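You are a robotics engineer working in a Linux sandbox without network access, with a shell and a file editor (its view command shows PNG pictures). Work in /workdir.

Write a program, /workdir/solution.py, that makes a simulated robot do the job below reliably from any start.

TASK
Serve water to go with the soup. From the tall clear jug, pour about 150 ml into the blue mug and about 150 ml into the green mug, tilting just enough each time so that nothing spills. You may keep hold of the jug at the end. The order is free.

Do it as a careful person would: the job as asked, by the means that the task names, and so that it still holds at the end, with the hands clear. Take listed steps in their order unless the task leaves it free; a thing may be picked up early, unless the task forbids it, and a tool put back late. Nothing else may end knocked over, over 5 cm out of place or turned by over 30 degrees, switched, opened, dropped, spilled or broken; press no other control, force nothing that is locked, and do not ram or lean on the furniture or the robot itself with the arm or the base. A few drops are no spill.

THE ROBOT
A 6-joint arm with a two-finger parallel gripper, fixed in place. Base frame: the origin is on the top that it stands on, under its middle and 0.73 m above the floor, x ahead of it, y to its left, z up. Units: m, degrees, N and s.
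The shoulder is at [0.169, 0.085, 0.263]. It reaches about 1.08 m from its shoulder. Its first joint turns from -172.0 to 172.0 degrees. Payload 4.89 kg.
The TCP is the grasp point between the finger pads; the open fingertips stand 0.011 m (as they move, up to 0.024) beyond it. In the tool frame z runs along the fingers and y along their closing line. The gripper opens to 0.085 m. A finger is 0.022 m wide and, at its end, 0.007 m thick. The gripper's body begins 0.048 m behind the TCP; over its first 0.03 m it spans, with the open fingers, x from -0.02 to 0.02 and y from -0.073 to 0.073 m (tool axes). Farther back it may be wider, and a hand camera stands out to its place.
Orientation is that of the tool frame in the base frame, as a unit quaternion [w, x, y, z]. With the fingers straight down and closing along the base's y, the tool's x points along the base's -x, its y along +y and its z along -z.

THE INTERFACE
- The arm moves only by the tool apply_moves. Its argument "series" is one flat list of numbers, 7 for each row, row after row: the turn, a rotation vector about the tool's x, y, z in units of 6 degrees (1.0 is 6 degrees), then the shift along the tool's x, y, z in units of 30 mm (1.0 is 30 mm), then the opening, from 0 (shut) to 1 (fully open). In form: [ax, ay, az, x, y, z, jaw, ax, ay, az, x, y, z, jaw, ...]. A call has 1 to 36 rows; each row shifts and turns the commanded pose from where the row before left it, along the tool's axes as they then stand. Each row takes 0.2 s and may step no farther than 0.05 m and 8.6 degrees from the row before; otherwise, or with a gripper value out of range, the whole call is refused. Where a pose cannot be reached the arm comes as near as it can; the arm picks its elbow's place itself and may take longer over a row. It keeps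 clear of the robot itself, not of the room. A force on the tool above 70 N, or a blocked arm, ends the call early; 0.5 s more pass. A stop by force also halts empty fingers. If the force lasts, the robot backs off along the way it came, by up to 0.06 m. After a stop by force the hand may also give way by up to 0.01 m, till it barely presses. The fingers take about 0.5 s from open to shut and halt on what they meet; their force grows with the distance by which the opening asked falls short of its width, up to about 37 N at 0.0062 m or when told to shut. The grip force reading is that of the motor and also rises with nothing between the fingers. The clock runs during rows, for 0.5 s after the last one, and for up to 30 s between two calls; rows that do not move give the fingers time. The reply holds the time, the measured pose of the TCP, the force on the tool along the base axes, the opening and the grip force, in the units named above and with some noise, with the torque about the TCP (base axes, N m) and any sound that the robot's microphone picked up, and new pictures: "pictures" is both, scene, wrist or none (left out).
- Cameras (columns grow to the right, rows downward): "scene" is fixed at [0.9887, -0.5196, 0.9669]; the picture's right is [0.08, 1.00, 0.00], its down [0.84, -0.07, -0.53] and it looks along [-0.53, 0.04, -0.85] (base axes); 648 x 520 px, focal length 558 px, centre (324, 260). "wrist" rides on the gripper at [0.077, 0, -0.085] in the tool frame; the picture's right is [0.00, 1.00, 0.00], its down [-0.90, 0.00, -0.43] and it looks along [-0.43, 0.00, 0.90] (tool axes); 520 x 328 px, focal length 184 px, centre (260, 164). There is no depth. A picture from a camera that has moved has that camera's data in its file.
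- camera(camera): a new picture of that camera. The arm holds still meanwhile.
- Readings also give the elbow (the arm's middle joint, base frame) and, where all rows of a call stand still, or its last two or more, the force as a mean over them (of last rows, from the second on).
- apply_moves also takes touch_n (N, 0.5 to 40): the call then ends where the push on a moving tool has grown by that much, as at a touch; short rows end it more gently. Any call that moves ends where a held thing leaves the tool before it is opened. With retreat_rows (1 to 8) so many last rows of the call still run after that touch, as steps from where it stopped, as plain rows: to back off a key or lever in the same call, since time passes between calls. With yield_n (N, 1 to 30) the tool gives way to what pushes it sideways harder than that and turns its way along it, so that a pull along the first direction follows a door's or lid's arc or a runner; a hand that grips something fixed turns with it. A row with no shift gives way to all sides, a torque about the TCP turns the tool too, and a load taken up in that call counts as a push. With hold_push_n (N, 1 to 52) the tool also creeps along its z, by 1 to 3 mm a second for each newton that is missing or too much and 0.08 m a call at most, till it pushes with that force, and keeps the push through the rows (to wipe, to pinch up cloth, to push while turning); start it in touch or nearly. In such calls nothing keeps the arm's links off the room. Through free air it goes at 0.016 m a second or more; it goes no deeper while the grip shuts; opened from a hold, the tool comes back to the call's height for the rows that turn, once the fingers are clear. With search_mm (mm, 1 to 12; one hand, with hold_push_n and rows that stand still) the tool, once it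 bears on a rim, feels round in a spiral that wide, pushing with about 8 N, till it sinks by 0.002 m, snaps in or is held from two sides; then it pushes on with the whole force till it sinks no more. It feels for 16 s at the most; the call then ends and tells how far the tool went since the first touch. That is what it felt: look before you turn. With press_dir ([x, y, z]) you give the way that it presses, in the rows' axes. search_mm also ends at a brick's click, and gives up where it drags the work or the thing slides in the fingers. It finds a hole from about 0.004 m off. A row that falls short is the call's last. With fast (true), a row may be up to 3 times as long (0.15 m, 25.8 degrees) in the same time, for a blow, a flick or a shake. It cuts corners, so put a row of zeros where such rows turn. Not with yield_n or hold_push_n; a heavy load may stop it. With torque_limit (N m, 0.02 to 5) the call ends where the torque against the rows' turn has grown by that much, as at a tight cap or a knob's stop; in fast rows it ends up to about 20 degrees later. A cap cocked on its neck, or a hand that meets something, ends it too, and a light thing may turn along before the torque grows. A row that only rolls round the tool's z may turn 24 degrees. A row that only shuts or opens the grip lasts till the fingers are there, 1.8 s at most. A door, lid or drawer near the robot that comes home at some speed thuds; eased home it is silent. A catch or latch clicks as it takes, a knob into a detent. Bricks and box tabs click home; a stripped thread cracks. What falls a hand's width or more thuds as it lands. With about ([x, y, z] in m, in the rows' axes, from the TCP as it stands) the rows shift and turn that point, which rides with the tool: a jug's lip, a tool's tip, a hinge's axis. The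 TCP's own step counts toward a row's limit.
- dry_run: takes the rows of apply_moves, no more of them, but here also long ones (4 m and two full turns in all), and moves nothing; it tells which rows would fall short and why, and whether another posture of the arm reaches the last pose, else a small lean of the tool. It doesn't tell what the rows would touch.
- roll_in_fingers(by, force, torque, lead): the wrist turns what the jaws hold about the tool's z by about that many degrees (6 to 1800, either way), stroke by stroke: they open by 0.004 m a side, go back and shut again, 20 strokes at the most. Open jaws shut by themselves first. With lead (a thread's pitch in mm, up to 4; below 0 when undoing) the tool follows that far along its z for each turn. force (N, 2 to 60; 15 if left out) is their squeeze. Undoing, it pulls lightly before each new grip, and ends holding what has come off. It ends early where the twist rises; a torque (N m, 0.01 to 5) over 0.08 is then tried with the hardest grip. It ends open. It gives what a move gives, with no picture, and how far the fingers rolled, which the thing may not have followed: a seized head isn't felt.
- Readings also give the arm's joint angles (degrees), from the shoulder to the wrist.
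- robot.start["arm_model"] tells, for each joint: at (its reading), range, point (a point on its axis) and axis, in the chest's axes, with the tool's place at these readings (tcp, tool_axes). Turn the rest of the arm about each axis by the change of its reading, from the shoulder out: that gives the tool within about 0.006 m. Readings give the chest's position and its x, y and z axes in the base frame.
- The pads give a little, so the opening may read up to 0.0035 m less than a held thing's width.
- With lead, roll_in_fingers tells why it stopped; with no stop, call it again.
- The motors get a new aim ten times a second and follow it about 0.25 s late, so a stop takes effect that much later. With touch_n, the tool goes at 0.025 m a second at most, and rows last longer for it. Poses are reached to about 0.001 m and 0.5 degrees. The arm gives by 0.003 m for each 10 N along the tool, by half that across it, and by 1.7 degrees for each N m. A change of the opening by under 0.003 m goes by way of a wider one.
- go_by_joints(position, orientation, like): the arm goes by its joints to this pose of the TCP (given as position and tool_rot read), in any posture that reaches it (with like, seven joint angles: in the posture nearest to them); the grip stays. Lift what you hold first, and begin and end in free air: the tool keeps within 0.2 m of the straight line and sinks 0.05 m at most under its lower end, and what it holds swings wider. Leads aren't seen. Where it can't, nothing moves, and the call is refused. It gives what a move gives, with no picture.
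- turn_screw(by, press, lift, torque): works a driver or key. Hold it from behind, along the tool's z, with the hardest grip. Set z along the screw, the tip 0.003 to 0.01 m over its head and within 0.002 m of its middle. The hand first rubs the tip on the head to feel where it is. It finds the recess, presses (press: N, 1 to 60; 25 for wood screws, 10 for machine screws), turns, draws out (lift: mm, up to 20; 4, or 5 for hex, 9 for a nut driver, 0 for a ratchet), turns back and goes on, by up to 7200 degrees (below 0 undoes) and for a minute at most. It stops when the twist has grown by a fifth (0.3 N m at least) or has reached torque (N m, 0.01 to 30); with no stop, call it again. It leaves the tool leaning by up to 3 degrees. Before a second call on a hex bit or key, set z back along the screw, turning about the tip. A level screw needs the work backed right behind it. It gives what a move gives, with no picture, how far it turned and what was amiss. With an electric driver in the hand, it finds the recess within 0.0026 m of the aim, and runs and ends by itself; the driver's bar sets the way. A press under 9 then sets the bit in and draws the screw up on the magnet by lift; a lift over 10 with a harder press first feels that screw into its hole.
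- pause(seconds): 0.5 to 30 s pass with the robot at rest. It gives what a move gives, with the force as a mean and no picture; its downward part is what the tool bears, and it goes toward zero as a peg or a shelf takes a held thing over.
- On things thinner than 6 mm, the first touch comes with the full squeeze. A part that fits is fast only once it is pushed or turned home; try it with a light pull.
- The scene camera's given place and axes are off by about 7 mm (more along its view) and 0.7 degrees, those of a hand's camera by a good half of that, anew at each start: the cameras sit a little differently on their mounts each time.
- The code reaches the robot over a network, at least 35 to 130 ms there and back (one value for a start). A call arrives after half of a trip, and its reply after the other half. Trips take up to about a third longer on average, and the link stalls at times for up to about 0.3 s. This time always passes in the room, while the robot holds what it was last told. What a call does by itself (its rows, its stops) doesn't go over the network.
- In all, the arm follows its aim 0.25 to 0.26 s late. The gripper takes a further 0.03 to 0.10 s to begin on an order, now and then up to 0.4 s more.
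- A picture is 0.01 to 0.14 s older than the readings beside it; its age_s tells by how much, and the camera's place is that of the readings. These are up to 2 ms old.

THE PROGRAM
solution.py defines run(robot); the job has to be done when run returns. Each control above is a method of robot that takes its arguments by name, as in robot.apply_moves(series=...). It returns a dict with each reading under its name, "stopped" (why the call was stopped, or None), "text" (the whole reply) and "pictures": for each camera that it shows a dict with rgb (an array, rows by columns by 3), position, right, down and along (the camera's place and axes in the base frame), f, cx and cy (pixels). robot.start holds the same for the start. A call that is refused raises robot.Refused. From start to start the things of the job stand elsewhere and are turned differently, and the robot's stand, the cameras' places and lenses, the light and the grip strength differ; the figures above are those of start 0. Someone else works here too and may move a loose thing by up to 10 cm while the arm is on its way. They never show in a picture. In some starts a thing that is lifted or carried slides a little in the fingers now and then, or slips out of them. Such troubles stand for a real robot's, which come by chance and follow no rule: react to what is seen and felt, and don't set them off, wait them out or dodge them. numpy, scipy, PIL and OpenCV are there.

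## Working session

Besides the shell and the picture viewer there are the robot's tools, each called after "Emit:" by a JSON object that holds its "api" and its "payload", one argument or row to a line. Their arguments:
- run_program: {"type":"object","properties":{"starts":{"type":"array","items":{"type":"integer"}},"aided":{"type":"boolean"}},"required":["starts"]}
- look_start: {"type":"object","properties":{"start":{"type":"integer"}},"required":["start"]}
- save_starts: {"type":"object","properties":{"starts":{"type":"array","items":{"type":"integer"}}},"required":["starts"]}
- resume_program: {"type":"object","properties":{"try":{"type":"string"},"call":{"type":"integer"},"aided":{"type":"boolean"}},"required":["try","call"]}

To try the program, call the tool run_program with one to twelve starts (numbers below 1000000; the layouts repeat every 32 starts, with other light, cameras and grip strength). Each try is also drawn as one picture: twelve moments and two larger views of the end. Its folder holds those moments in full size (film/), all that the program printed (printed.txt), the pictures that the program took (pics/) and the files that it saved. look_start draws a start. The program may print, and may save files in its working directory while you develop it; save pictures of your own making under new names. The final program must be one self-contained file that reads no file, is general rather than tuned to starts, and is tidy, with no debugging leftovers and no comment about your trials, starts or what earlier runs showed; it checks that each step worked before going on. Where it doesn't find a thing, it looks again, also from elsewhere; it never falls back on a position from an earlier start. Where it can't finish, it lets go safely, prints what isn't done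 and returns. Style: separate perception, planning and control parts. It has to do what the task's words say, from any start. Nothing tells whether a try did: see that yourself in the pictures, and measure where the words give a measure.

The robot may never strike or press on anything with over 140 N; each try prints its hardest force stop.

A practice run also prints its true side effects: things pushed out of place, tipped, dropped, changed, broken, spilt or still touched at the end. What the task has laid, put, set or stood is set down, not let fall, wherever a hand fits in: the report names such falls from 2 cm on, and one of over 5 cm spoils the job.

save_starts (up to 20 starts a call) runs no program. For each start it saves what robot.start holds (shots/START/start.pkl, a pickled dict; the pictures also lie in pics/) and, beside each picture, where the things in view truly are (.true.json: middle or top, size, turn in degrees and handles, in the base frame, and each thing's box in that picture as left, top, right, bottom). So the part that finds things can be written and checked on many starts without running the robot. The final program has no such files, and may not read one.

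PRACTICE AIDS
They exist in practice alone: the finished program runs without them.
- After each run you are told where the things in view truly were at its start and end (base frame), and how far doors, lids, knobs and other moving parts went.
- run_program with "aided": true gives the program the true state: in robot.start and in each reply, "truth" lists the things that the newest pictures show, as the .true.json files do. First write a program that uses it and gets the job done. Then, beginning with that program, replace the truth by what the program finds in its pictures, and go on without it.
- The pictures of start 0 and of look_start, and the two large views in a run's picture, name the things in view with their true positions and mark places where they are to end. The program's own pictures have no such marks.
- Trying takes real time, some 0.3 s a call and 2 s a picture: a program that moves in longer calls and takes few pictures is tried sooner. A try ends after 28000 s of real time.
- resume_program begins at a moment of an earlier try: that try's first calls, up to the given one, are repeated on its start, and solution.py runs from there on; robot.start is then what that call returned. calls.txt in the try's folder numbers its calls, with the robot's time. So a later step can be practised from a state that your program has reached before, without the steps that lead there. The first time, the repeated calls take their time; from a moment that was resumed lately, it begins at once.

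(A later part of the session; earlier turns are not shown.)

View /workdir/v/j.jpg

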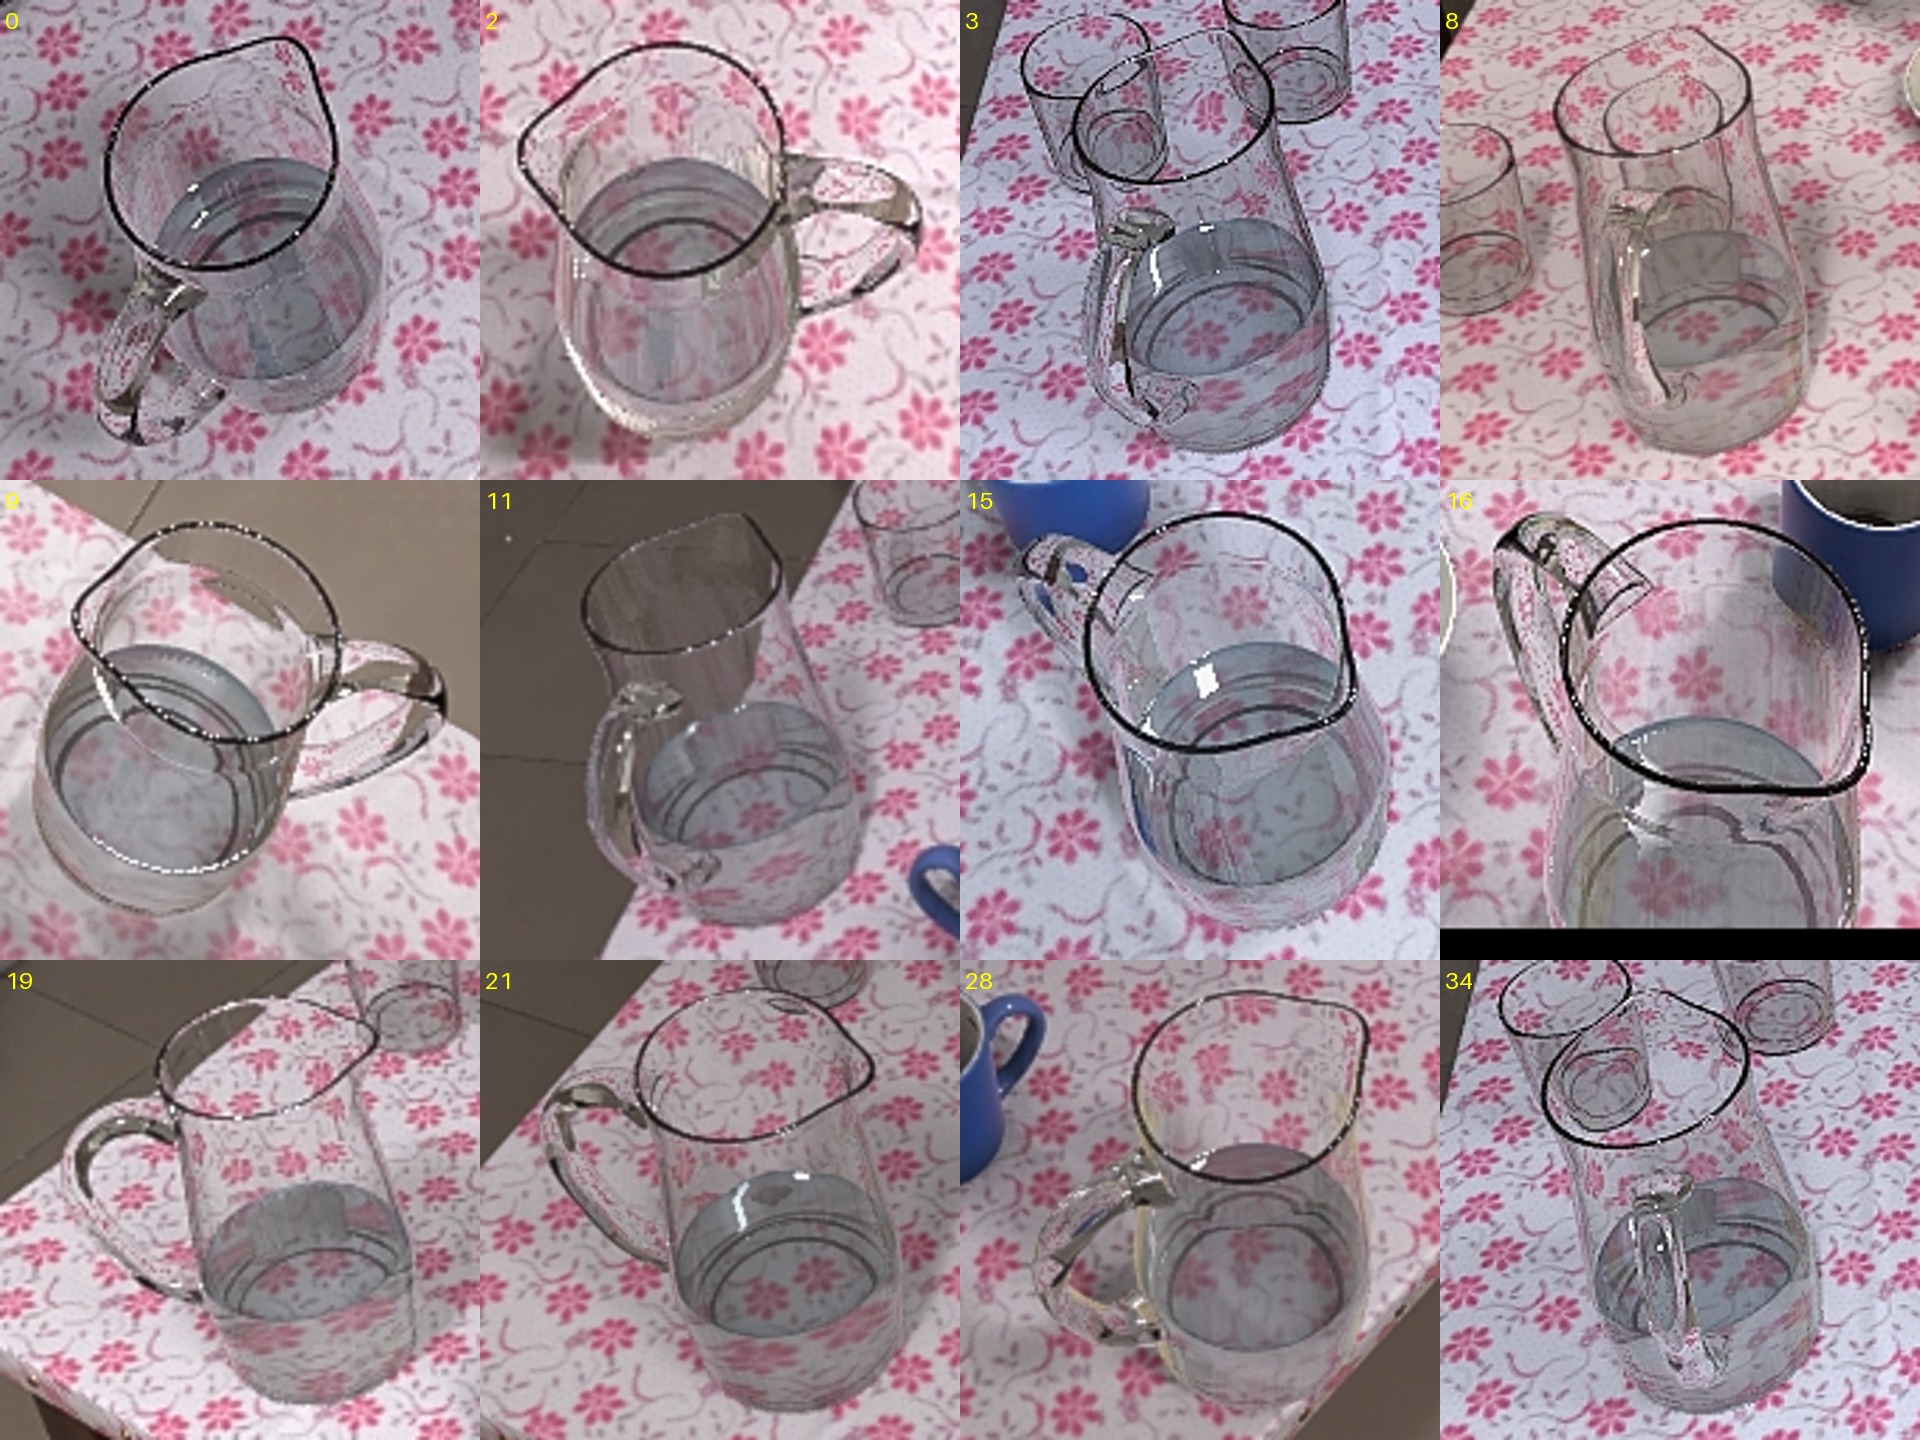

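```bash
cd /workdir; mkdir -p dev; cat > dev/base.py <<'EOF'
import numpy as np, pickle, time
from scipy.spatial.transform import Rotation as Rot
def quat2R(q): return Rot.from_quat([q[1],q[2],q[3],q[0]]).as_matrix()
def R2quat(R):
    q=Rot.from_matrix(R).as_quat(); return [float(q[3]),float(q[0]),float(q[1]),float(q[2])]
def rot(axis,deg):
    a=np.asarray(axis,float); return Rot.from_rotvec(a/np.linalg.norm(a)*np.radians(deg)).as_matrix()
def unit(v):
    v=np.asarray(v,float); return v/np.linalg.norm(v)
def frame(z,x):
    z=unit(z); x=np.asarray(x,float); x=unit(x-z*(x@z)); return np.column_stack([x,np.cross(z,x),z])
def pose(r): return np.array(r['position']),quat2R(r['tool_rot'])
class Arm:
    def __init__(s,robot):
        s.robot=robot; s.r=robot.start; s.p,s.R=pose(s.r); s.jaw=1.0 if s.r['finger_gap']>0.08 else 0.0; s.log=[]
    def note(s,r):
        s.r=r; s.log.append(r); return r
    def rows(s,poses,jaw):
        out=[];p,R=s.p,s.R
        for p2,R2 in poses:
            out.append(list(np.degrees(Rot.from_matrix(R.T@R2).as_rotvec())/6)+list(R.T@(p2-p)/0.03)+[jaw]); p,R=p2,R2
        return out
    def follow(s,poses,jaw=None,**kw):
        if jaw is not None: s.jaw=jaw
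        pics=kw.pop('pictures',None)
        for i in range(0,len(poses),36):
            ch=poses[i:i+36]
            k=dict(kw)
            if pics and i+36>=len(poses): k['pictures']=pics
            r=s.note(s.robot.apply_moves(series=[float(x) for row in s.rows(ch,s.jaw) for x in row],**k))
            s.p,s.R=ch[-1]
            if r['stopped']:
                print('STOPPED',r['stopped']); s.p,s.R=pose(r); break
        return r
    def line(s,p,R=None,step=0.04,ang=7,n=None,**kw):
        R=s.R if R is None else R; p=np.asarray(p,float)
        rv=Rot.from_matrix(s.R.T@R).as_rotvec()
        n=n or max(1,int(np.ceil(max(np.linalg.norm(p-s.p)/step,np.degrees(np.linalg.norm(rv))/ang))))
        return s.follow([(s.p+(p-s.p)*t,s.R@Rot.from_rotvec(rv*t).as_matrix()) for t in np.arange(1,n+1)/n],**kw)
    def hold(s,n=1,**kw): return s.follow([(s.p,s.R)]*n,**kw)
    def err(s):
        p,R=pose(s.r); return np.round((p-s.p)*1000,1),np.round(np.degrees(Rot.from_matrix(R@s.R.T).as_rotvec()),2)
    def save(s,name='log.pkl'): pickle.dump([s.robot.start]+s.log,open(name,'wb'))
CAM=np.array([0.077,0,-0.085]); CT=np.radians(25.5)
def cam_pose(eye,target,up):
    """tool pose with the wrist camera at eye looking at target"""
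    a=unit(np.asarray(target)-eye); C=frame(a,up)
    R=C@rot([0,1,0],25.5)
    return eye-R@CAM,R
EOF
cat > dev/e1.py <<'EOF'
def run(robot):
    A=Arm(robot)
    print(robot.start['truth'])
    j=[t for t in robot.start['truth'] if t['name']=='water jug'][0]
    h=np.array([np.cos(np.radians(j['yaw'])),np.sin(np.radians(j['yaw'])),0]); Z=np.array([0,0,1.])
    c=np.array(j['centre'])*[1,1,0]-0.028*h
    n=np.cross(Z,h)
    r=A.line([A.p[0],A.p[1],0.42]); print(r['text'],A.err())
    views=[(c+0.40*Z,c,-n),(c+0.36*Z+0.04*h,c+0.04*h,-n),(c+0.36*Z+0.15*n,c+0.15*Z,Z*0-n),(c+0.25*Z+0.22*n+0.03*h,c+0.12*Z+0.03*h,Z),(c+0.3*Z+0.22*h,c+0.12*Z,Z),(c+0.2*Z+0.26*h,c+0.12*Z,Z)]
    for eye,t,up in views:
        p,R=cam_pose(eye,t,up)
        print('goal',p,R.round(2).tolist())
        try:
            if p[2]<0.25 and A.p[2]<0.25: A.line([A.p[0],A.p[1],0.33])
            r=A.note(robot.go_by_joints(position=[p[0],p[1],max(p[2],0.33)],orientation=R2quat(R))); A.p,A.R=pose(r)
            print(r['text'])
            r=A.line(p,R,pictures='wrist'); print(r['text'],A.err())
            A.line([p[0],p[1],max(p[2],0.33)])
        except robot.Refused as e: print('refused',e)
    for T in (0.5,1,2,4,4,4,8,8):
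        r=A.note(robot.pause(seconds=T)); print(T,r['text'])
    print({k:v for k,v in r.items() if k!='text'})
    A.save()
EOF
cat dev/base.py dev/e1.py > solution.py; python3 -c "
import json
print(set(tuple(x['foot_top_z']) for s in range(40) for x in json.load(open(f'shots/{s}/pics/000_scene.true.json'))['things'] if x['name'] in('mug','water jug')))"
```

```text
{(0.0, 0.095), (0.0, 0.21)}
```

Emit:
{"api": "run_program", "payload": {
  "starts": [24],
  "aided": true
}}

```text
start 24: the program ran to its end; ended at 65 s after 27 calls; force stops 0; side effects: none; picture: runs/003_start24/film.png
truly, at the start (base frame, m): water jug middle [0.507, -0.508, 0.105], turned 110.0 degrees; mug middle [0.427, -0.322, 0.048], turned 124.0 degrees; mug middle [0.172, -0.29, 0.048], turned -140.0 degrees
truly, at the end (base frame, m): water jug middle [0.507, -0.508, 0.105], turned 110.0 degrees; mug middle [0.428, -0.324, 0.048], turned 125.0 degrees; mug middle [0.172, -0.29, 0.048], turned -140.0 degrees
 0.0852
finger_force: 0.0
joint angles: [-48.3, 6.7, 0.0, 131.5, 57.5, -111.3, -3.5]
elbow: [0.0983, -0.0331, 0.6826]
chest position: [0.0001, -0.0001, 0.263]
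chest axes: [[1.0, 0.0, 0.0], [0.0, 1.0, 0.0], [0.0, 0.0, 1.0]]
4 time: 47.7
position: [0.4595, -0.3799, 0.33]
tool_rot: [0.436, 0.535, -0.373, 0.62]
contact_force: [-0.5, 0.0, -0.1]
mean force: [-0.09, 0.14, -0.07]
wrist_torque: [0.0, 0.03, 0.02]
finger_gap: 0.0852
finger_force: 0.0
joint angles: [-48.3, 6.7, 0.0, 131.5, 57.5, -111.3, -3.5]
elbow: [0.0983, -0.0331, 0.6826]
chest position: [0.0001, -0.0001, 0.263]
chest axes: [[1.0, 0.0, 0.0], [0.0, 1.0, 0.0], [0.0, 0.0, 1.0]]
8 time: 56.3
position: [0.4595, -0.3799, 0.33]
tool_rot: [0.436, 0.535, -0.373, 0.62]
contact_force: [0.1, 0.6, 0.4]
mean force: [-0.06, -0.08, -0.02]
wrist_torque: [0.0, -0.01, 0.02]
finger_gap: 0.0852
finger_force: 0.1
joint angles: [-48.3, 6.7, 0.0, 131.5, 57.5, -111.3, -3.5]
elbow: [0.0983, -0.0331, 0.6826]
chest position: [0.0001, -0.0001, 0.263]
chest axes: [[1.0, 0.0, 0.0], [0.0, 1.0, 0.0], [0.0, 0.0, 1.0]]
8 time: 64.9
position: [0.4595, -0.3799, 0.33]
tool_rot: [0.435, 0.535, -0.373, 0.621]
contact_force: [-0.2, -1.1, -0.4]
mean force: [-0.01, -0.03, 0.01]
wrist_torque: [-0.01, 0.03, 0.01]
finger_gap: 0.0852
finger_force: 0.1
joint angles: [-48.3, 6.7, 0.0, 131.5, 57.5, -111.3, -3.5]
elbow: [0.0983, -0.0331, 0.6826]
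chest position: [0.0001, -0.0001, 0.263]
chest axes: [[1.0, 0.0, 0.0], [0.0, 1.0, 0.0], [0.0, 0.0, 1.0]]
{'stopped': None, 'time': 64.9, 'position': [0.4595, -0.3799, 0.33], 'tool_rot': [0.435, 0.535, -0.373, 0.621], 'contact_force': [-0.2, -1.1, -0.4], 'mean force': [-0.01, -0.03, 0.01], 'wrist_torque': [-0.01, 0.03, 0.01], 'finger_gap': 0.0852, 'finger_force': 0.1, 'joint angles': [-48.3, 6.7, 0.0, 131.5, 57.5, -111.3, -3.5], 'elbow': [0.0983, -0.0331, 0.6826], 'chest position': [0.0001, -0.0001, 0.263], 'chest axes': [[1.0, 0.0, 0.0], [0.0, 1.0, 0.0], [0.0, 0.0, 1.0]], 'truth': [{'name': 'water jug', 'centre': [0.507, -0.508, 0.105], 'size': [0.175, 0.119, 0.21], 'yaw': 110.0, 'tilt': 0, 'foot_top_z': [0.0, 0.21], 'handles': [[0.48, -0.433, 0.134]]}, {'name': 'mug', 'centre': [0.428, -0.324, 0.048], 'size': [0.116, 0.078, 0.095], 'yaw': 125.0, 'tilt': 0, 'foot_top_z': [0.0, 0.095], 'handles': [[0.398, -0.28, 0.056]]}, {'name': 'mug', 'centre': [0.172, -0.29, 0.048], 'size': [0.116, 0.078, 0.095], 'yaw': -140.0, 'tilt': 0, 'foot_top_z': [0.0, 0.095], 'handles': [[0.131, -0.325, 0.056]]}], 'pictures': {}}
```

```bash
cd /workdir; ls runs/003_start24 runs/003_start24/pics; grep -E "mean force|refused|goal|array|STOP|^[0-9.]+ time" runs/003_start24/printed.txt | cut -c1-220; cat runs/003_start24/calls.txt | cut -c1-150 | head -12; python3 -c "
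from PIL import Image
import glob
f=sorted(glob.glob('runs/003_start24/pics/*wrist.png'))[-6:]
W=Image.new('RGB',(1040*2,656*3))
for i,x in enumerate(f): W.paste(Image.open(x).resize((1040,656),Image.BICUBIC),(1040*(i%2),656*(i//2)))
W.save('v/a.jpg',quality=92)"
```

```text
runs/003_start24:
calls.txt
film
film.png
log.pkl
pics
printed.txt
solution.py

runs/003_start24/pics:
000_scene.json
000_scene.png
000_wrist.json
000_wrist.png
003_wrist.json
003_wrist.png
007_wrist.json
007_wrist.png
011_wrist.json
011_wrist.png
014_wrist.json
014_wrist.png
018_wrist.json
018_wrist.png
022_wrist.json
022_wrist.png
chest axes: [[1.0, 0.0, 0.0], [0.0, 1.0, 0.0], [0.0, 0.0, 1.0]] (array([-0.6,  0.1,  0.5]), array([-0.11,  0.  ,  0.  ]))
goal [ 0.48565539 -0.54556578  0.2901309 ] [[0.85, 0.34, 0.4], [0.31, -0.94, 0.15], [0.43, 0.0, -0.9]]
chest axes: [[1.0, 0.0, 0.0], [0.0, 1.0, 0.0], [0.0, 0.0, 1.0]] (array([-0.7, -0.5,  0.6]), array([-0.24, -0.24,  0.01]))
goal [ 0.47197459 -0.50797807  0.2501309 ] [[0.85, 0.34, 0.4], [0.31, -0.94, 0.15], [0.43, 0.0, -0.9]]
chest axes: [[1.0, 0.0, 0.0], [0.0, 1.0, 0.0], [0.0, 0.0, 1.0]] (array([-0.1,  0.6, -0. ]), array([0.16, 0.05, 0.12]))
goal [ 0.41046996 -0.57293104  0.25146983] [[0.46, 0.34, 0.82], [0.17, -0.94, 0.3], [0.87, -0.0, -0.48]]
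chest axes: [[1.0, 0.0001, 0.0], [-0.0001, 1.0, 0.0], [0.0, 0.0, 1.0]] (array([-0.2,  0.2,  0.1]), array([ 0.08, -0.1 ,  0.08]))
goal [ 0.37273787 -0.55473906  0.16577704] [[0.08, 0.34, 0.94], [0.03, -0.94, 0.34], [1.0, 0.0, -0.09]]
chest axes: [[1.0, 0.0, 0.0], [0.0, 1.0, 0.0], [0.0, 0.0, 1.0]] (array([0.3, 0.1, 0.2]), array([0.06, 0.12, 0.21]))
goal [ 0.46328877 -0.38790438  0.20495918] [[0.08, -0.94, 0.33], [-0.22, -0.34, -0.91], [0.97, 0.0, -0.24]]
chest axes: [[1.0, 0.0, 0.0], [0.0, 1.0, 0.0], [0.0, 0.0, 1.0]] (array([ 1.1, -0.6, -0.4]), array([-0.09, -0.02, -0.34]))
goal [ 0.46025731 -0.3795755   0.13623855] [[-0.05, -0.94, 0.34], [0.14, -0.34, -0.93], [0.99, 0.0, 0.15]]
chest axes: [[1.0, 0.0, 0.0005], [0.0, 1.0, -0.0004], [-0.0005, 0.0004, 1.0]] (array([-0.5, -1. , 20. ]), array([ 2.34,  0.02, -0.11]))
0.5 time: 29.8
mean force: [0.12, -0.09, 0.3]
1 time: 31.4
mean force: [0.13, 0.15, -0.08]
2 time: 34.0
mean force: [0.09, -0.02, 0.01]
4 time: 38.6
mean force: [0.06, 0.05, -0.08]
4 time: 43.1
mean force: [0.12, 0.0, -0.11]
4 time: 47.7
mean force: [-0.09, 0.14, -0.07]
8 time: 56.3
mean force: [-0.06, -0.08, -0.02]
8 time: 64.9
mean force: [-0.01, -0.03, 0.01]
{'stopped': None, 'time': 64.9, 'position': [0.4595, -0.3799, 0.33], 'tool_rot': [0.435, 0.535, -0.373, 0.621], 'contact_force': [-0.2, -1.1, -0.4], 'mean force': [-0.01, -0.03, 0.01], 'wrist_torque': [-0.01, 0.03, 0.01]
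1 1.0 s apply_moves
2 4.8 s go_by_joints
3 5.6 s apply_moves
4 6.4 s apply_moves
5 7.3 s go_by_joints
6 8.3 s apply_moves
7 9.3 s apply_moves
8 10.8 s go_by_joints
9 11.7 s apply_moves
10 12.7 s apply_moves
11 14.4 s go_by_joints
12 16.0 s apply_moves
```

View /workdir/v/a.jpg

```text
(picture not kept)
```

```bash
cd /workdir; cat > dev/vis.py <<'EOF'
import numpy as np, cv2, pickle
from PIL import Image
def proj(pic,P):
    d=np.asarray(P)-pic['position']; z=d@pic['along']
    return np.stack([pic['cx']+pic['f']*(d@pic['right'])/z,pic['cy']+pic['f']*(d@pic['down'])/z],-1)
def rect(pic,o,u,v,ur,vr,res=0.00025,grid=0.01,off=-0.5):
    U,V=np.meshgrid(np.arange(ur[0],ur[1],res),np.arange(vr[1],vr[0],-res))
    q=(proj(pic,o+U[...,None]*u+V[...,None]*v)+off).astype(np.float32)
    im=cv2.remap(pic['rgb'],q[...,0],q[...,1],cv2.INTER_CUBIC)
    if grid:
        for a in np.arange(np.ceil(ur[0]/grid),ur[1]/grid)*grid:
            x=int(round((a-ur[0])/res))
            cv2.putText(im,'%d'%round(a*100),(x-8,12),0,0.45,(255,255,0),1)
            for b in np.arange(np.ceil(vr[0]/grid),vr[1]/grid)*grid:
                y=int(round((vr[1]-b)/res)); cv2.circle(im,(x,y),1,(0,255,0),-1)
        for b in np.arange(np.ceil(vr[0]/grid),vr[1]/grid)*grid:
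            cv2.putText(im,'%d'%round(b*100),(0,int(round((vr[1]-b)/res))+4),0,0.45,(255,255,0),1)
    return im
def hcat(ims):
    H=max(i.shape[0] for i in ims); return np.hstack([np.pad(i,((0,H-i.shape[0]),(0,0),(0,0))) for i in ims])
def save(im,f='v/a.jpg'): Image.fromarray(im).save(f,quality=92)
EOF
python3 -c "
import sys; sys.path.insert(0,'dev')
from vis import *
L=pickle.load(open('runs/003_start24/log.pkl','rb'))
P=[r['pictures']['wrist'] for r in L[1:] if 'wrist' in r['pictures']]
h=np.array([np.cos(np.radians(110)),np.sin(np.radians(110)),0]);Z=np.array([0,0,1.]);c=np.array([.507,-.508,0])-.028*h;n=np.cross(Z,h)
a=rect(P[3],c,-h,Z,(-.13,.09),(-.01,.23)); b=rect(P[1],c+.21*Z,-h,-n,(-.1,.08),(-.06,.06)); b2=rect(P[0],c+.21*Z,-h,-n,(-.1,.08),(-.06,.06)); d=rect(P[5],c+.1*h,n,Z,(-.04,.04),(-.01,.23))
save(hcat([a,np.vstack([b,b2]),d]))
"
```

```text
(no output)
```

View /workdir/v/a.jpg

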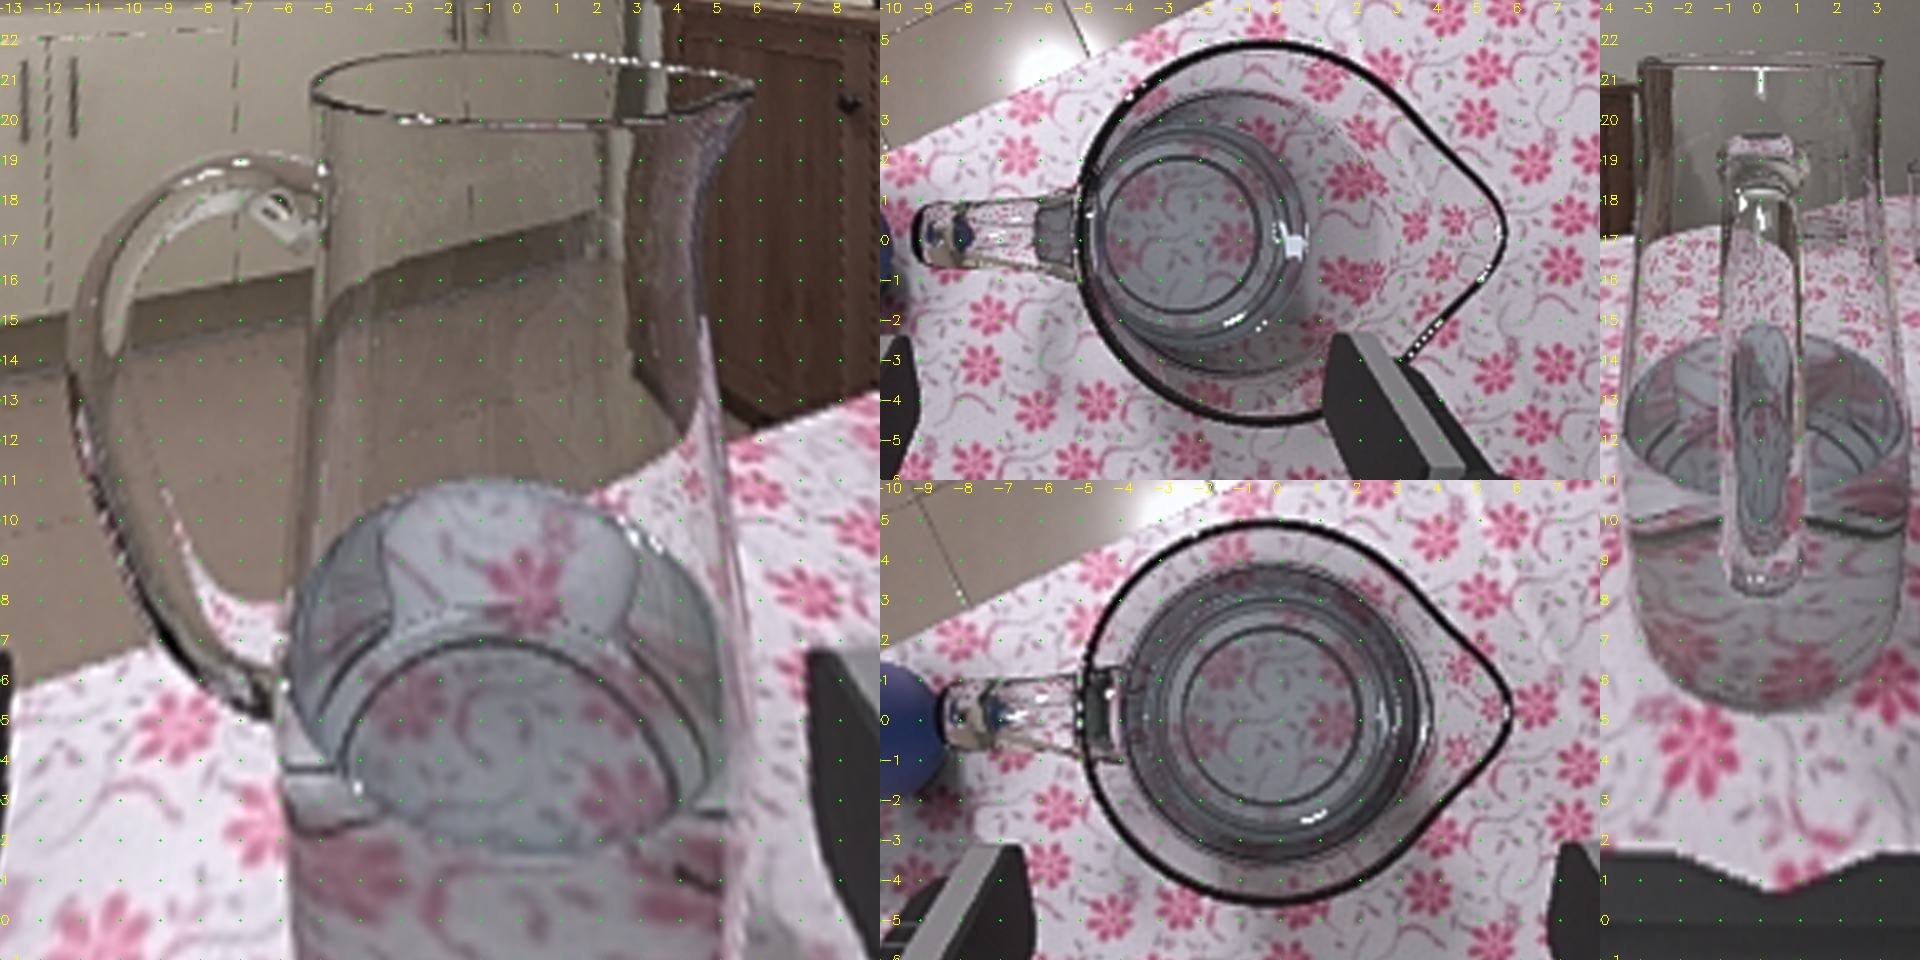

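```bash
cd /workdir; cat > dev/e2.py <<'EOF'
Z=np.array([0,0,1.])
def jug(r):
    j=[t for t in r['truth'] if t['name']=='water jug'][0]
    h=np.array([np.cos(np.radians(j['yaw'])),np.sin(np.radians(j['yaw'])),0])
    return np.array(j['centre'])*[1,1,0]-0.028*h,h,j
def show(A,tag):
    r=A.r; j=[t for t in r['truth'] if t['name']=='water jug']
    print(tag,'t',r['time'],'F',r.get('mean force',r['contact_force']),'T',r['wrist_torque'],'gap',r['finger_gap'],r['finger_force'],'err',*A.err(),[{k:v for k,v in t.items() if k not in('name','size','box')} for t in j])
def run(robot):
    A=Arm(robot); t0=time.time()
    A.line([A.p[0],A.p[1],0.42])
    for (rr,zz,al) in [(0.102,0.136,15),(0.092,0.165,45),(0.075,0.178,80)]:
        c,h,j=jug(A.r); n=np.cross(Z,h)
        a=np.radians(al); z=-h*np.cos(a)-Z*np.sin(a); R=frame(z,Z*np.cos(a)-h*np.sin(a)); g=c+rr*h+zz*Z
        pre=g-0.06*z
        r=A.note(robot.go_by_joints(position=[pre[0],pre[1],0.35],orientation=R2quat(R))); A.p,A.R=pose(r)
        A.line(pre,R,jaw=0.7); A.line(g,R,step=0.015); show(A,'at %s'%al)
        A.hold(3,jaw=0.3);A.hold(5,jaw=0); show(A,'shut')
        for dz in (0.005,0.01,0.02,0.035):
            A.line(g+dz*Z,step=0.003); A.hold(6); show(A,'lift %s'%dz)
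        A.hold(30,pictures='both'); show(A,'held')
        A.line(g,step=0.003); show(A,'down'); A.hold(2,jaw=0.3); A.hold(3,jaw=0.7); A.line(pre,step=0.015); A.line([pre[0],pre[1],0.35],pictures='scene'); show(A,'off')
    print('real',time.time()-t0)
    A.save()
EOF
cat dev/base.py dev/e2.py > solution.py
```

```text
(no output)
```

Emit:
{"api": "run_program", "payload": {
  "starts": [5],
  "aided": true
}}

```text
start 5: the program ran to its end; ended at 115 s after 58 calls; force stops 0; side effects: none; picture: runs/004_start5/film.png
truly, at the start (base frame, m): water jug middle [0.719, -0.636, 0.105], turned 121.0 degrees; mug middle [0.414, -0.479, 0.048], turned -31.0 degrees; mug middle [0.24, -0.159, 0.048], turned -130.0 degrees; soup spoon middle [0.175, -0.521, 0.038], turned 132.0 degrees; soup bowl middle [0.195, -0.54, 0.028], turned 135.0 degrees; bread slice middle [0.091, -0.47, 0.03]; bread slice middle [0.067, -0.437, 0.039]; bread plate middle [0.085, -0.432, 0.019], turned 135.0 degrees; tomato piece middle [0.006, -0.521, 0.091], turned 135.0 degrees; bread slice middle [0.035, -0.422, 0.029]
truly, at the end (base frame, m): water jug middle [0.665, -0.578, 0.105], turned 134.0 degrees; mug middle [0.414, -0.479, 0.048], turned -31.0 degrees; mug middle [0.24, -0.159, 0.048], turned -130.0 degrees; tumbler middle [0.544, -0.827, 0.046], turned 135.0 degrees
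': 0, 'foot_top_z': [0.0, 0.21], 'handles': [[0.677, -0.567, 0.134]]}]
off t 74.9 F [0.6, 0.0, 0.3] T [-0.03, -0.04, 0.01] gap 0.06 0.0 err [ 0.9  0.5 -0.6] [ 0.18 -0.22  0.1 ] [{'centre': [0.719, -0.636, 0.105], 'yaw': 121.0, 'tilt': 0, 'foot_top_z': [0.0, 0.21], 'handles': [[0.677, -0.567, 0.134]]}]
at 80 t 82.0 F [0.1, -0.1, -0.3] T [0.0, 0.01, 0.0] gap 0.06 0.1 err [ 1.3 -0.4  0.7] [-0.37  0.06 -0.07] [{'centre': [0.719, -0.636, 0.105], 'yaw': 121.0, 'tilt': 0, 'foot_top_z': [0.0, 0.21], 'handles': [[0.677, -0.567, 0.134]]}]
shut t 85.1 F [0.02, -0.43, 0.16] T [0.06, -0.06, 0.03] gap 0.0253 24.2 err [ 0.9 -0.7  0.7] [-0.37  0.06 -0.07] [{'centre': [0.719, -0.636, 0.105], 'yaw': 121.0, 'tilt': 0, 'foot_top_z': [0.0, 0.21], 'handles': [[0.678, -0.567, 0.134]]}]
lift 0.005 t 87.9 F [0.6, -1.31, -9.87] T [0.09, 0.07, -0.01] gap 0.0253 24.0 err [ 0.7 -0.8 -2.7] [-0.06  0.14 -0.06] [{'centre': [0.719, -0.635, 0.106], 'yaw': 121.0, 'tilt': 1, 'foot_top_z': [0.0, 0.212], 'handles': [[0.678, -0.566, 0.136]]}]
lift 0.01 t 90.7 F [0.47, -0.51, -9.44] T [0.13, 0.05, 0.01] gap 0.0253 23.3 err [ 0.6 -0.2 -2.5] [-0.21  0.1  -0.06] [{'centre': [0.717, -0.632, 0.11], 'yaw': 121.0, 'tilt': 4, 'foot_top_z': [-0.001, 0.22], 'handles': [[0.676, -0.564, 0.143]]}]
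lift 0.02 t 94.4 F [-0.1, -0.27, -8.26] T [0.1, 0.1, -0.01] gap 0.022 21.6 err [ 0.8 -0.3  0.9] [-0.17 -0.06 -0.11] [{'centre': [0.713, -0.626, 0.118], 'yaw': 121.0, 'tilt': 11, 'foot_top_z': [-0.002, 0.238], 'handles': [[0.676, -0.563, 0.162]]}]
lift 0.035 t 97.9 F [0.15, 0.03, -13.45] T [0.14, 0.06, -0.01] gap 0.022 21.2 err [ 0.6 -0.1 -0.5] [ 0.09 -0.07 -0.04] [{'centre': [0.703, -0.607, 0.128], 'yaw': 121.0, 'tilt': 26, 'foot_top_z': [-0.005, 0.26], 'handles': [[0.672, -0.556, 0.188]]}]
held t 104.5 F [0.13, -0.02, -13.39] T [0.13, 0.07, -0.02] gap 0.022 21.3 err [ 0.6 -0.1 -0.4] [ 0.09 -0.07 -0.04] [{'centre': [0.703, -0.607, 0.128], 'yaw': 121.0, 'tilt': 26, 'foot_top_z': [-0.005, 0.26], 'handles': [[0.672, -0.556, 0.188]]}]
down t 107.5 F [-3.8, 5.6, 35.2] T [-0.2, 0.0, 0.02] gap 0.0214 21.0 err [ 1.5 -0.5 28.1] [-1.51 -1.02 -0.05] [{'centre': [0.703, -0.608, 0.128], 'yaw': 121.0, 'tilt': 26, 'foot_top_z': [-0.005, 0.26], 'handles': [[0.672, -0.556, 0.188]]}]
off t 114.5 F [0.7, -0.2, 0.4] T [0.0, 0.01, 0.01] gap 0.0596 0.1 err [0.4 1.2 0.4] [-0.29 -0.25  0.06] [{'centre': [0.665, -0.578, 0.105], 'yaw': 134.0, 'tilt': 0, 'foot_top_z': [0.0, 0.21], 'handles': [[0.609, -0.52, 0.134]]}]
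real 150.77747344970703
```

```bash
cd /workdir; head -20 runs/004_start5/printed.txt | sed -e "s/'foot_top_z'//; s/'handles'//; s/'centre'://" | cut -c1-260
```

```text
at 15 t 8.8 F [0.3, 0.2, 0.2] T [-0.01, -0.02, -0.02] gap 0.0599 0.0 err [-1.5 -0.6  0.1] [-0.35  0.03  0.01] [{ [0.719, -0.636, 0.105], 'yaw': 121.0, 'tilt': 0, : [0.0, 0.21], : [[0.677, -0.567, 0.134]]}]
shut t 12.0 F [0.66, 0.92, 0.08] T [-0.09, -0.2, 0.02] gap 0.0204 25.6 err [-1.4 -0.2  0.2] [-0.33  0.02  0.15] [{ [0.718, -0.636, 0.105], 'yaw': 122.0, 'tilt': 0, : [0.0, 0.21], : [[0.676, -0.567, 0.134]]}]
lift 0.005 t 14.8 F [1.38, -1.25, -8.48] T [0.2, 0.07, 0.11] gap 0.0204 26.0 err [-0.7 -1.3 -1.8] [0.05 0.18 0.22] [{ [0.718, -0.636, 0.106], 'yaw': 121.0, 'tilt': 1, : [0.0, 0.213], : [[0.677, -0.568, 0.136]]}]
lift 0.01 t 17.6 F [0.58, -0.56, -7.64] T [0.18, 0.07, 0.02] gap 0.0204 26.5 err [-0.7 -1.  -1.4] [-0.05  0.24  0.02] [{ [0.718, -0.635, 0.109], 'yaw': 121.0, 'tilt': 3, : [-0.001, 0.219], : [[0.677, -0.568, 0.142]]}]
lift 0.02 t 20.8 F [1.01, -1.08, -8.52] T [0.21, 0.09, 0.07] gap 0.0204 25.9 err [ 0.1 -1.5 -2.5] [-0.03  0.23  0.16] [{ [0.717, -0.634, 0.113], 'yaw': 121.0, 'tilt': 7, : [-0.001, 0.228], : [[0.678, -0.568, 0.151]]}]
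lift 0.035 t 24.4 F [0.41, -0.82, -7.54] T [0.11, 0.09, -0.02] gap 0.0204 26.1 err [-0.2 -0.8 -2.2] [-0.14  0.21  0.05] [{ [0.714, -0.629, 0.12], 'yaw': 121.0, 'tilt': 13, : [-0.003, 0.243], : [[0.677, -0.568, 0.166]]}]
held t 30.9 F [0.42, -0.57, -7.14] T [0.14, 0.11, 0.02] gap 0.0204 25.8 err [-0.2 -0.8 -2.2] [-0.14  0.21  0.05] [{ [0.714, -0.629, 0.12], 'yaw': 121.0, 'tilt': 13, : [-0.003, 0.243], : [[0.677, -0.568, 0.166]]}]
down t 34.0 F [-1.3, -0.2, 3.1] T [-0.16, -0.08, -0.13] gap 0.0204 26.2 err [-0.3 -1.4  0.9] [-0.58 -0.2  -0.07] [{ [0.718, -0.637, 0.105], 'yaw': 121.0, 'tilt': 0, : [0.0, 0.21], : [[0.677, -0.568, 0.134]]}]
off t 39.7 F [-0.4, 0.0, 0.2] T [0.03, 0.02, 0.0] gap 0.0602 0.1 err [ 0.8  1.5 -1.6] [-0.22  0.25 -0.01] [{ [0.718, -0.637, 0.105], 'yaw': 121.0, 'tilt': 0, : [0.0, 0.21], : [[0.677, -0.568, 0.134]]}]
at 45 t 44.4 F [-0.8, -1.5, 0.1] T [-0.02, -0.03, 0.0] gap 0.0602 0.1 err [ 1.6 -0.1  0.3] [-0.19 -0.13  0.1 ] [{ [0.718, -0.637, 0.105], 'yaw': 121.0, 'tilt': 0, : [0.0, 0.21], : [[0.677, -0.568, 0.134]]}]
shut t 47.6 F [-0.83, -0.4, 0.35] T [-0.12, -0.11, -0.04] gap 0.0208 25.7 err [1.4 0.  0.6] [-0.08 -0.24 -0.  ] [{ [0.719, -0.637, 0.105], 'yaw': 120.0, 'tilt': 0, : [0.0, 0.21], : [[0.678, -0.568, 0.134]]}]
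lift 0.005 t 50.4 F [0.95, -1.02, -9.39] T [0.17, 0.05, 0.06] gap 0.0208 26.1 err [ 1.1 -0.8 -1.9] [ 0.21 -0.07  0.23] [{ [0.718, -0.637, 0.106], 'yaw': 121.0, 'tilt': 1, : [0.0, 0.213], : [[0.677, -0.568, 0.136]]}]
lift 0.01 t 53.1 F [0.84, -1.18, -9.54] T [0.2, 0.08, 0.01] gap 0.0208 25.8 err [ 1.1 -0.4 -2. ] [0.21 0.06 0.07] [{ [0.717, -0.634, 0.109], 'yaw': 121.0, 'tilt': 3, : [-0.001, 0.219], : [[0.677, -0.567, 0.142]]}]
lift 0.02 t 56.3 F [0.41, -0.87, -9.54] T [0.18, 0.14, -0.05] gap 0.0208 25.6 err [ 1.5 -0.7 -1.6] [0.12 0.11 0.03] [{ [0.714, -0.63, 0.114], 'yaw': 121.0, 'tilt': 8, : [-0.002, 0.23], : [[0.676, -0.565, 0.153]]}]
lift 0.035 t 59.9 F [0.43, -0.45, -9.91] T [0.17, 0.12, -0.03] gap 0.0208 26.3 err [ 1.  -0.3 -1.4] [0.21 0.06 0.07] [{ [0.709, -0.62, 0.122], 'yaw': 121.0, 'tilt': 16, : [-0.003, 0.247], : [[0.673, -0.56, 0.171]]}]
held t 66.5 F [0.42, -0.54, -9.94] T [0.18, 0.13, -0.02] gap 0.0208 26.0 err [ 1.  -0.3 -1.3] [0.21 0.06 0.07] [{ [0.709, -0.62, 0.122], 'yaw': 121.0, 'tilt': 16, : [-0.003, 0.247], : [[0.673, -0.56, 0.171]]}]
down t 69.5 F [-1.6, 2.0, -0.2] T [-0.23, -0.14, 0.03] gap 0.0208 25.4 err [1.1 0.4 1.6] [-0.57 -0.5   0.14] [{ [0.719, -0.636, 0.105], 'yaw': 121.0, 'tilt': 0, : [0.0, 0.21], : [[0.677, -0.567, 0.134]]}]
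off t 74.9 F [0.6, 0.0, 0.3] T [-0.03, -0.04, 0.01] gap 0.06 0.0 err [ 0.9  0.5 -0.6] [ 0.18 -0.22  0.1 ] [{ [0.719, -0.636, 0.105], 'yaw': 121.0, 'tilt': 0, : [0.0, 0.21], : [[0.677, -0.567, 0.134]]}]
at 80 t 82.0 F [0.1, -0.1, -0.3] T [0.0, 0.01, 0.0] gap 0.06 0.1 err [ 1.3 -0.4  0.7] [-0.37  0.06 -0.07] [{ [0.719, -0.636, 0.105], 'yaw': 121.0, 'tilt': 0, : [0.0, 0.21], : [[0.677, -0.567, 0.134]]}]
shut t 85.1 F [0.02, -0.43, 0.16] T [0.06, -0.06, 0.03] gap 0.0253 24.2 err [ 0.9 -0.7  0.7] [-0.37  0.06 -0.07] [{ [0.719, -0.636, 0.105], 'yaw': 121.0, 'tilt': 0, : [0.0, 0.21], : [[0.678, -0.567, 0.134]]}]
```

View /workdir/runs/004_start5/film.png

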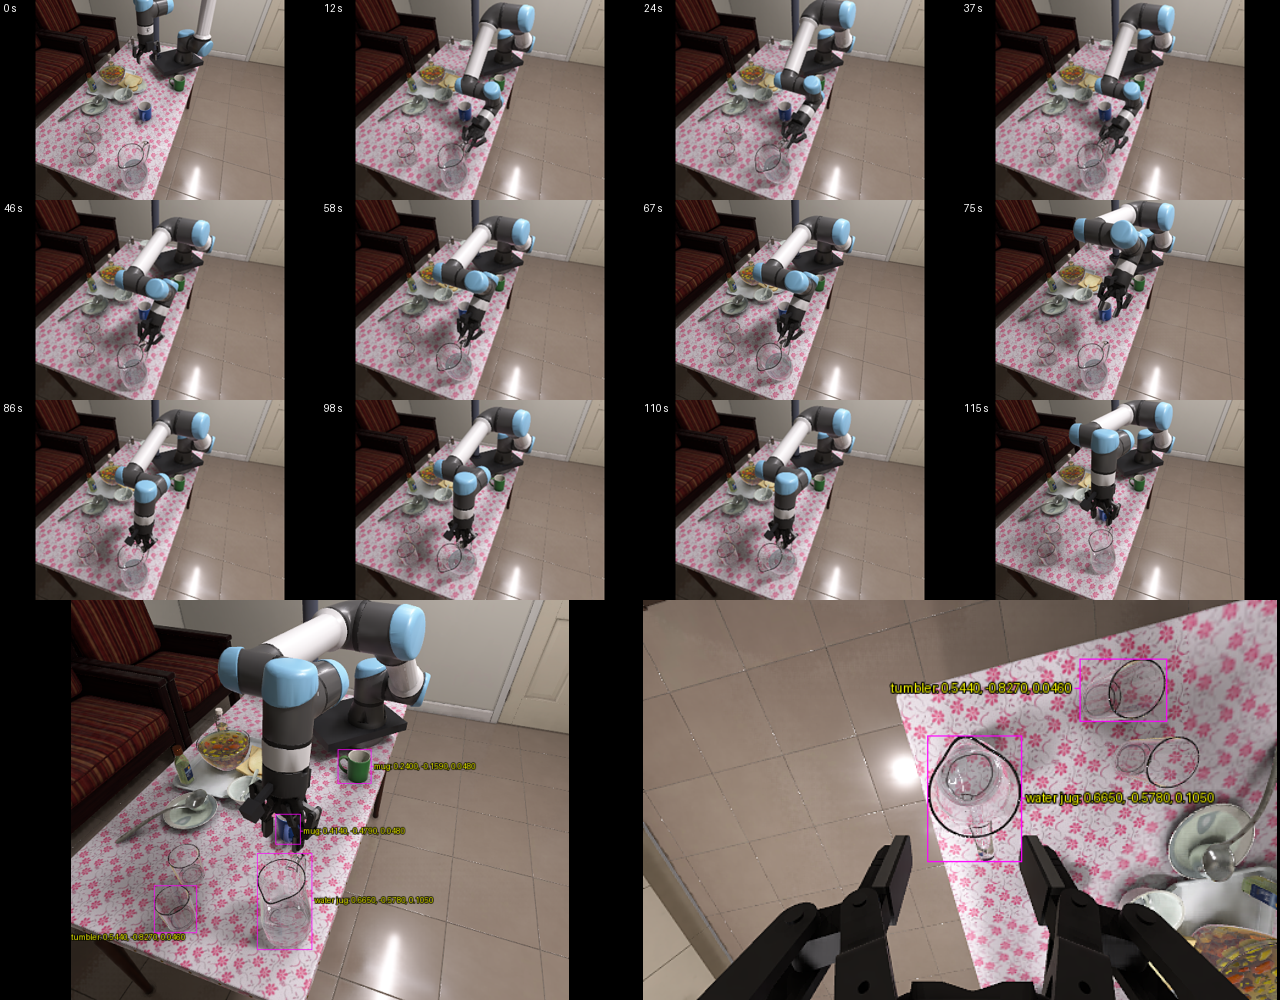

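```bash
cd /workdir; cat > dev/exp.py <<'EOF'
Z=np.array([0,0,1.])
def jug(r):
    j=[t for t in r['truth'] if t['name']=='water jug'][0]
    h=np.array([np.cos(np.radians(j['yaw'])),np.sin(np.radians(j['yaw'])),0])
    return np.array(j['centre'])*[1,1,0]-0.028*h,h,j
def show(A,tag):
    r=A.r; j=[t for t in r['truth'] if t['name']=='water jug']
    e=A.err()
    print(tag,'t',r['time'],'F',r.get('mean force',r['contact_force']),'T',r['wrist_torque'],'gap',r['finger_gap'],r['finger_force'],'err',e[0],e[1].round(1),*[(t['centre'],t['yaw'],t['tilt']) for t in j])
def goto(A,p,R):
    r=A.note(A.robot.go_by_joints(position=[float(x) for x in p],orientation=R2quat(R))); A.p,A.R=pose(r)
def lift_test(A,g):
    for dz in (0.006,0.012,0.025):
        A.line(g+dz*Z,step=0.003); A.hold(4); show(A,' lift %s'%dz)
    A.hold(15,pictures='both'); show(A,' held')
    A.line(g,step=0.003); show(A,' down')
EOF
cat > dev/e3.py <<'EOF'
def run(robot):
    A=Arm(robot)
    A.line([A.p[0],A.p[1],0.42])
    c,h,j=jug(A.r)
    if j['yaw']>100:
      for (rt,zt,al) in [(0.057,0.134,10),(0.062,0.105,45)]:
        c,h,j=jug(A.r); n=np.cross(Z,h)
        a=np.radians(al); z=-h*np.cos(a)-Z*np.sin(a); R=frame(z,Z*np.cos(a)-h*np.sin(a)); g=c+rt*h+zt*Z-0.024*z
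        pre=g-0.08*z
        goto(A,[pre[0],pre[1],0.35],R)
        A.line(pre,R,jaw=0.7); A.line(g,R,step=0.01,touch_n=5); g=A.p; show(A,'Adeep %s'%al)
        A.hold(3,jaw=0.3);A.hold(5,jaw=0); show(A,' shut')
        lift_test(A,g)
        A.hold(2,jaw=0.3); A.hold(3,jaw=0.7); A.line(pre,step=0.015); A.line([pre[0],pre[1],0.35],pictures='scene'); show(A,' off')
    else:
      for name,(rt,zt),up,j0,j1,dep in [('B1',(0.108,0.14),0,0.45,0,0.0),('B2',(0.095,0.17),45,0.35,0,0.02),('B3',(0.071,0.128),85,0.2,1.0,0.005)]:
        c,h,j=jug(A.r); n=np.cross(Z,h)
        z=-n; y=h*np.cos(np.radians(up))+Z*np.sin(np.radians(up)); x=np.cross(y,z)
        if x@(Z+h*0.9)<0 and up<60: x=-x
        if up>=60 and x@h<0: x=-x
        R=frame(z,x); g=c+rt*h+zt*Z+dep*z; pre=g-0.08*z
        goto(A,[pre[0],pre[1],0.35],R)
        A.line(pre,R,jaw=j0,pictures='wrist'); A.line(g,R,step=0.01,touch_n=5); g=A.p; show(A,name)
        for t in np.linspace(0.2,1,5): A.hold(1,jaw=j0+(j1-j0)*t)
        A.hold(3); show(A,' shut')
        lift_test(A,g)
        A.hold(4,jaw=j0); A.line(pre,step=0.015); A.line([pre[0],pre[1],0.35],pictures='scene'); show(A,' off')
    A.save()
EOF
cat dev/base.py dev/exp.py dev/e3.py > solution.py
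```

```text
(no output)
```

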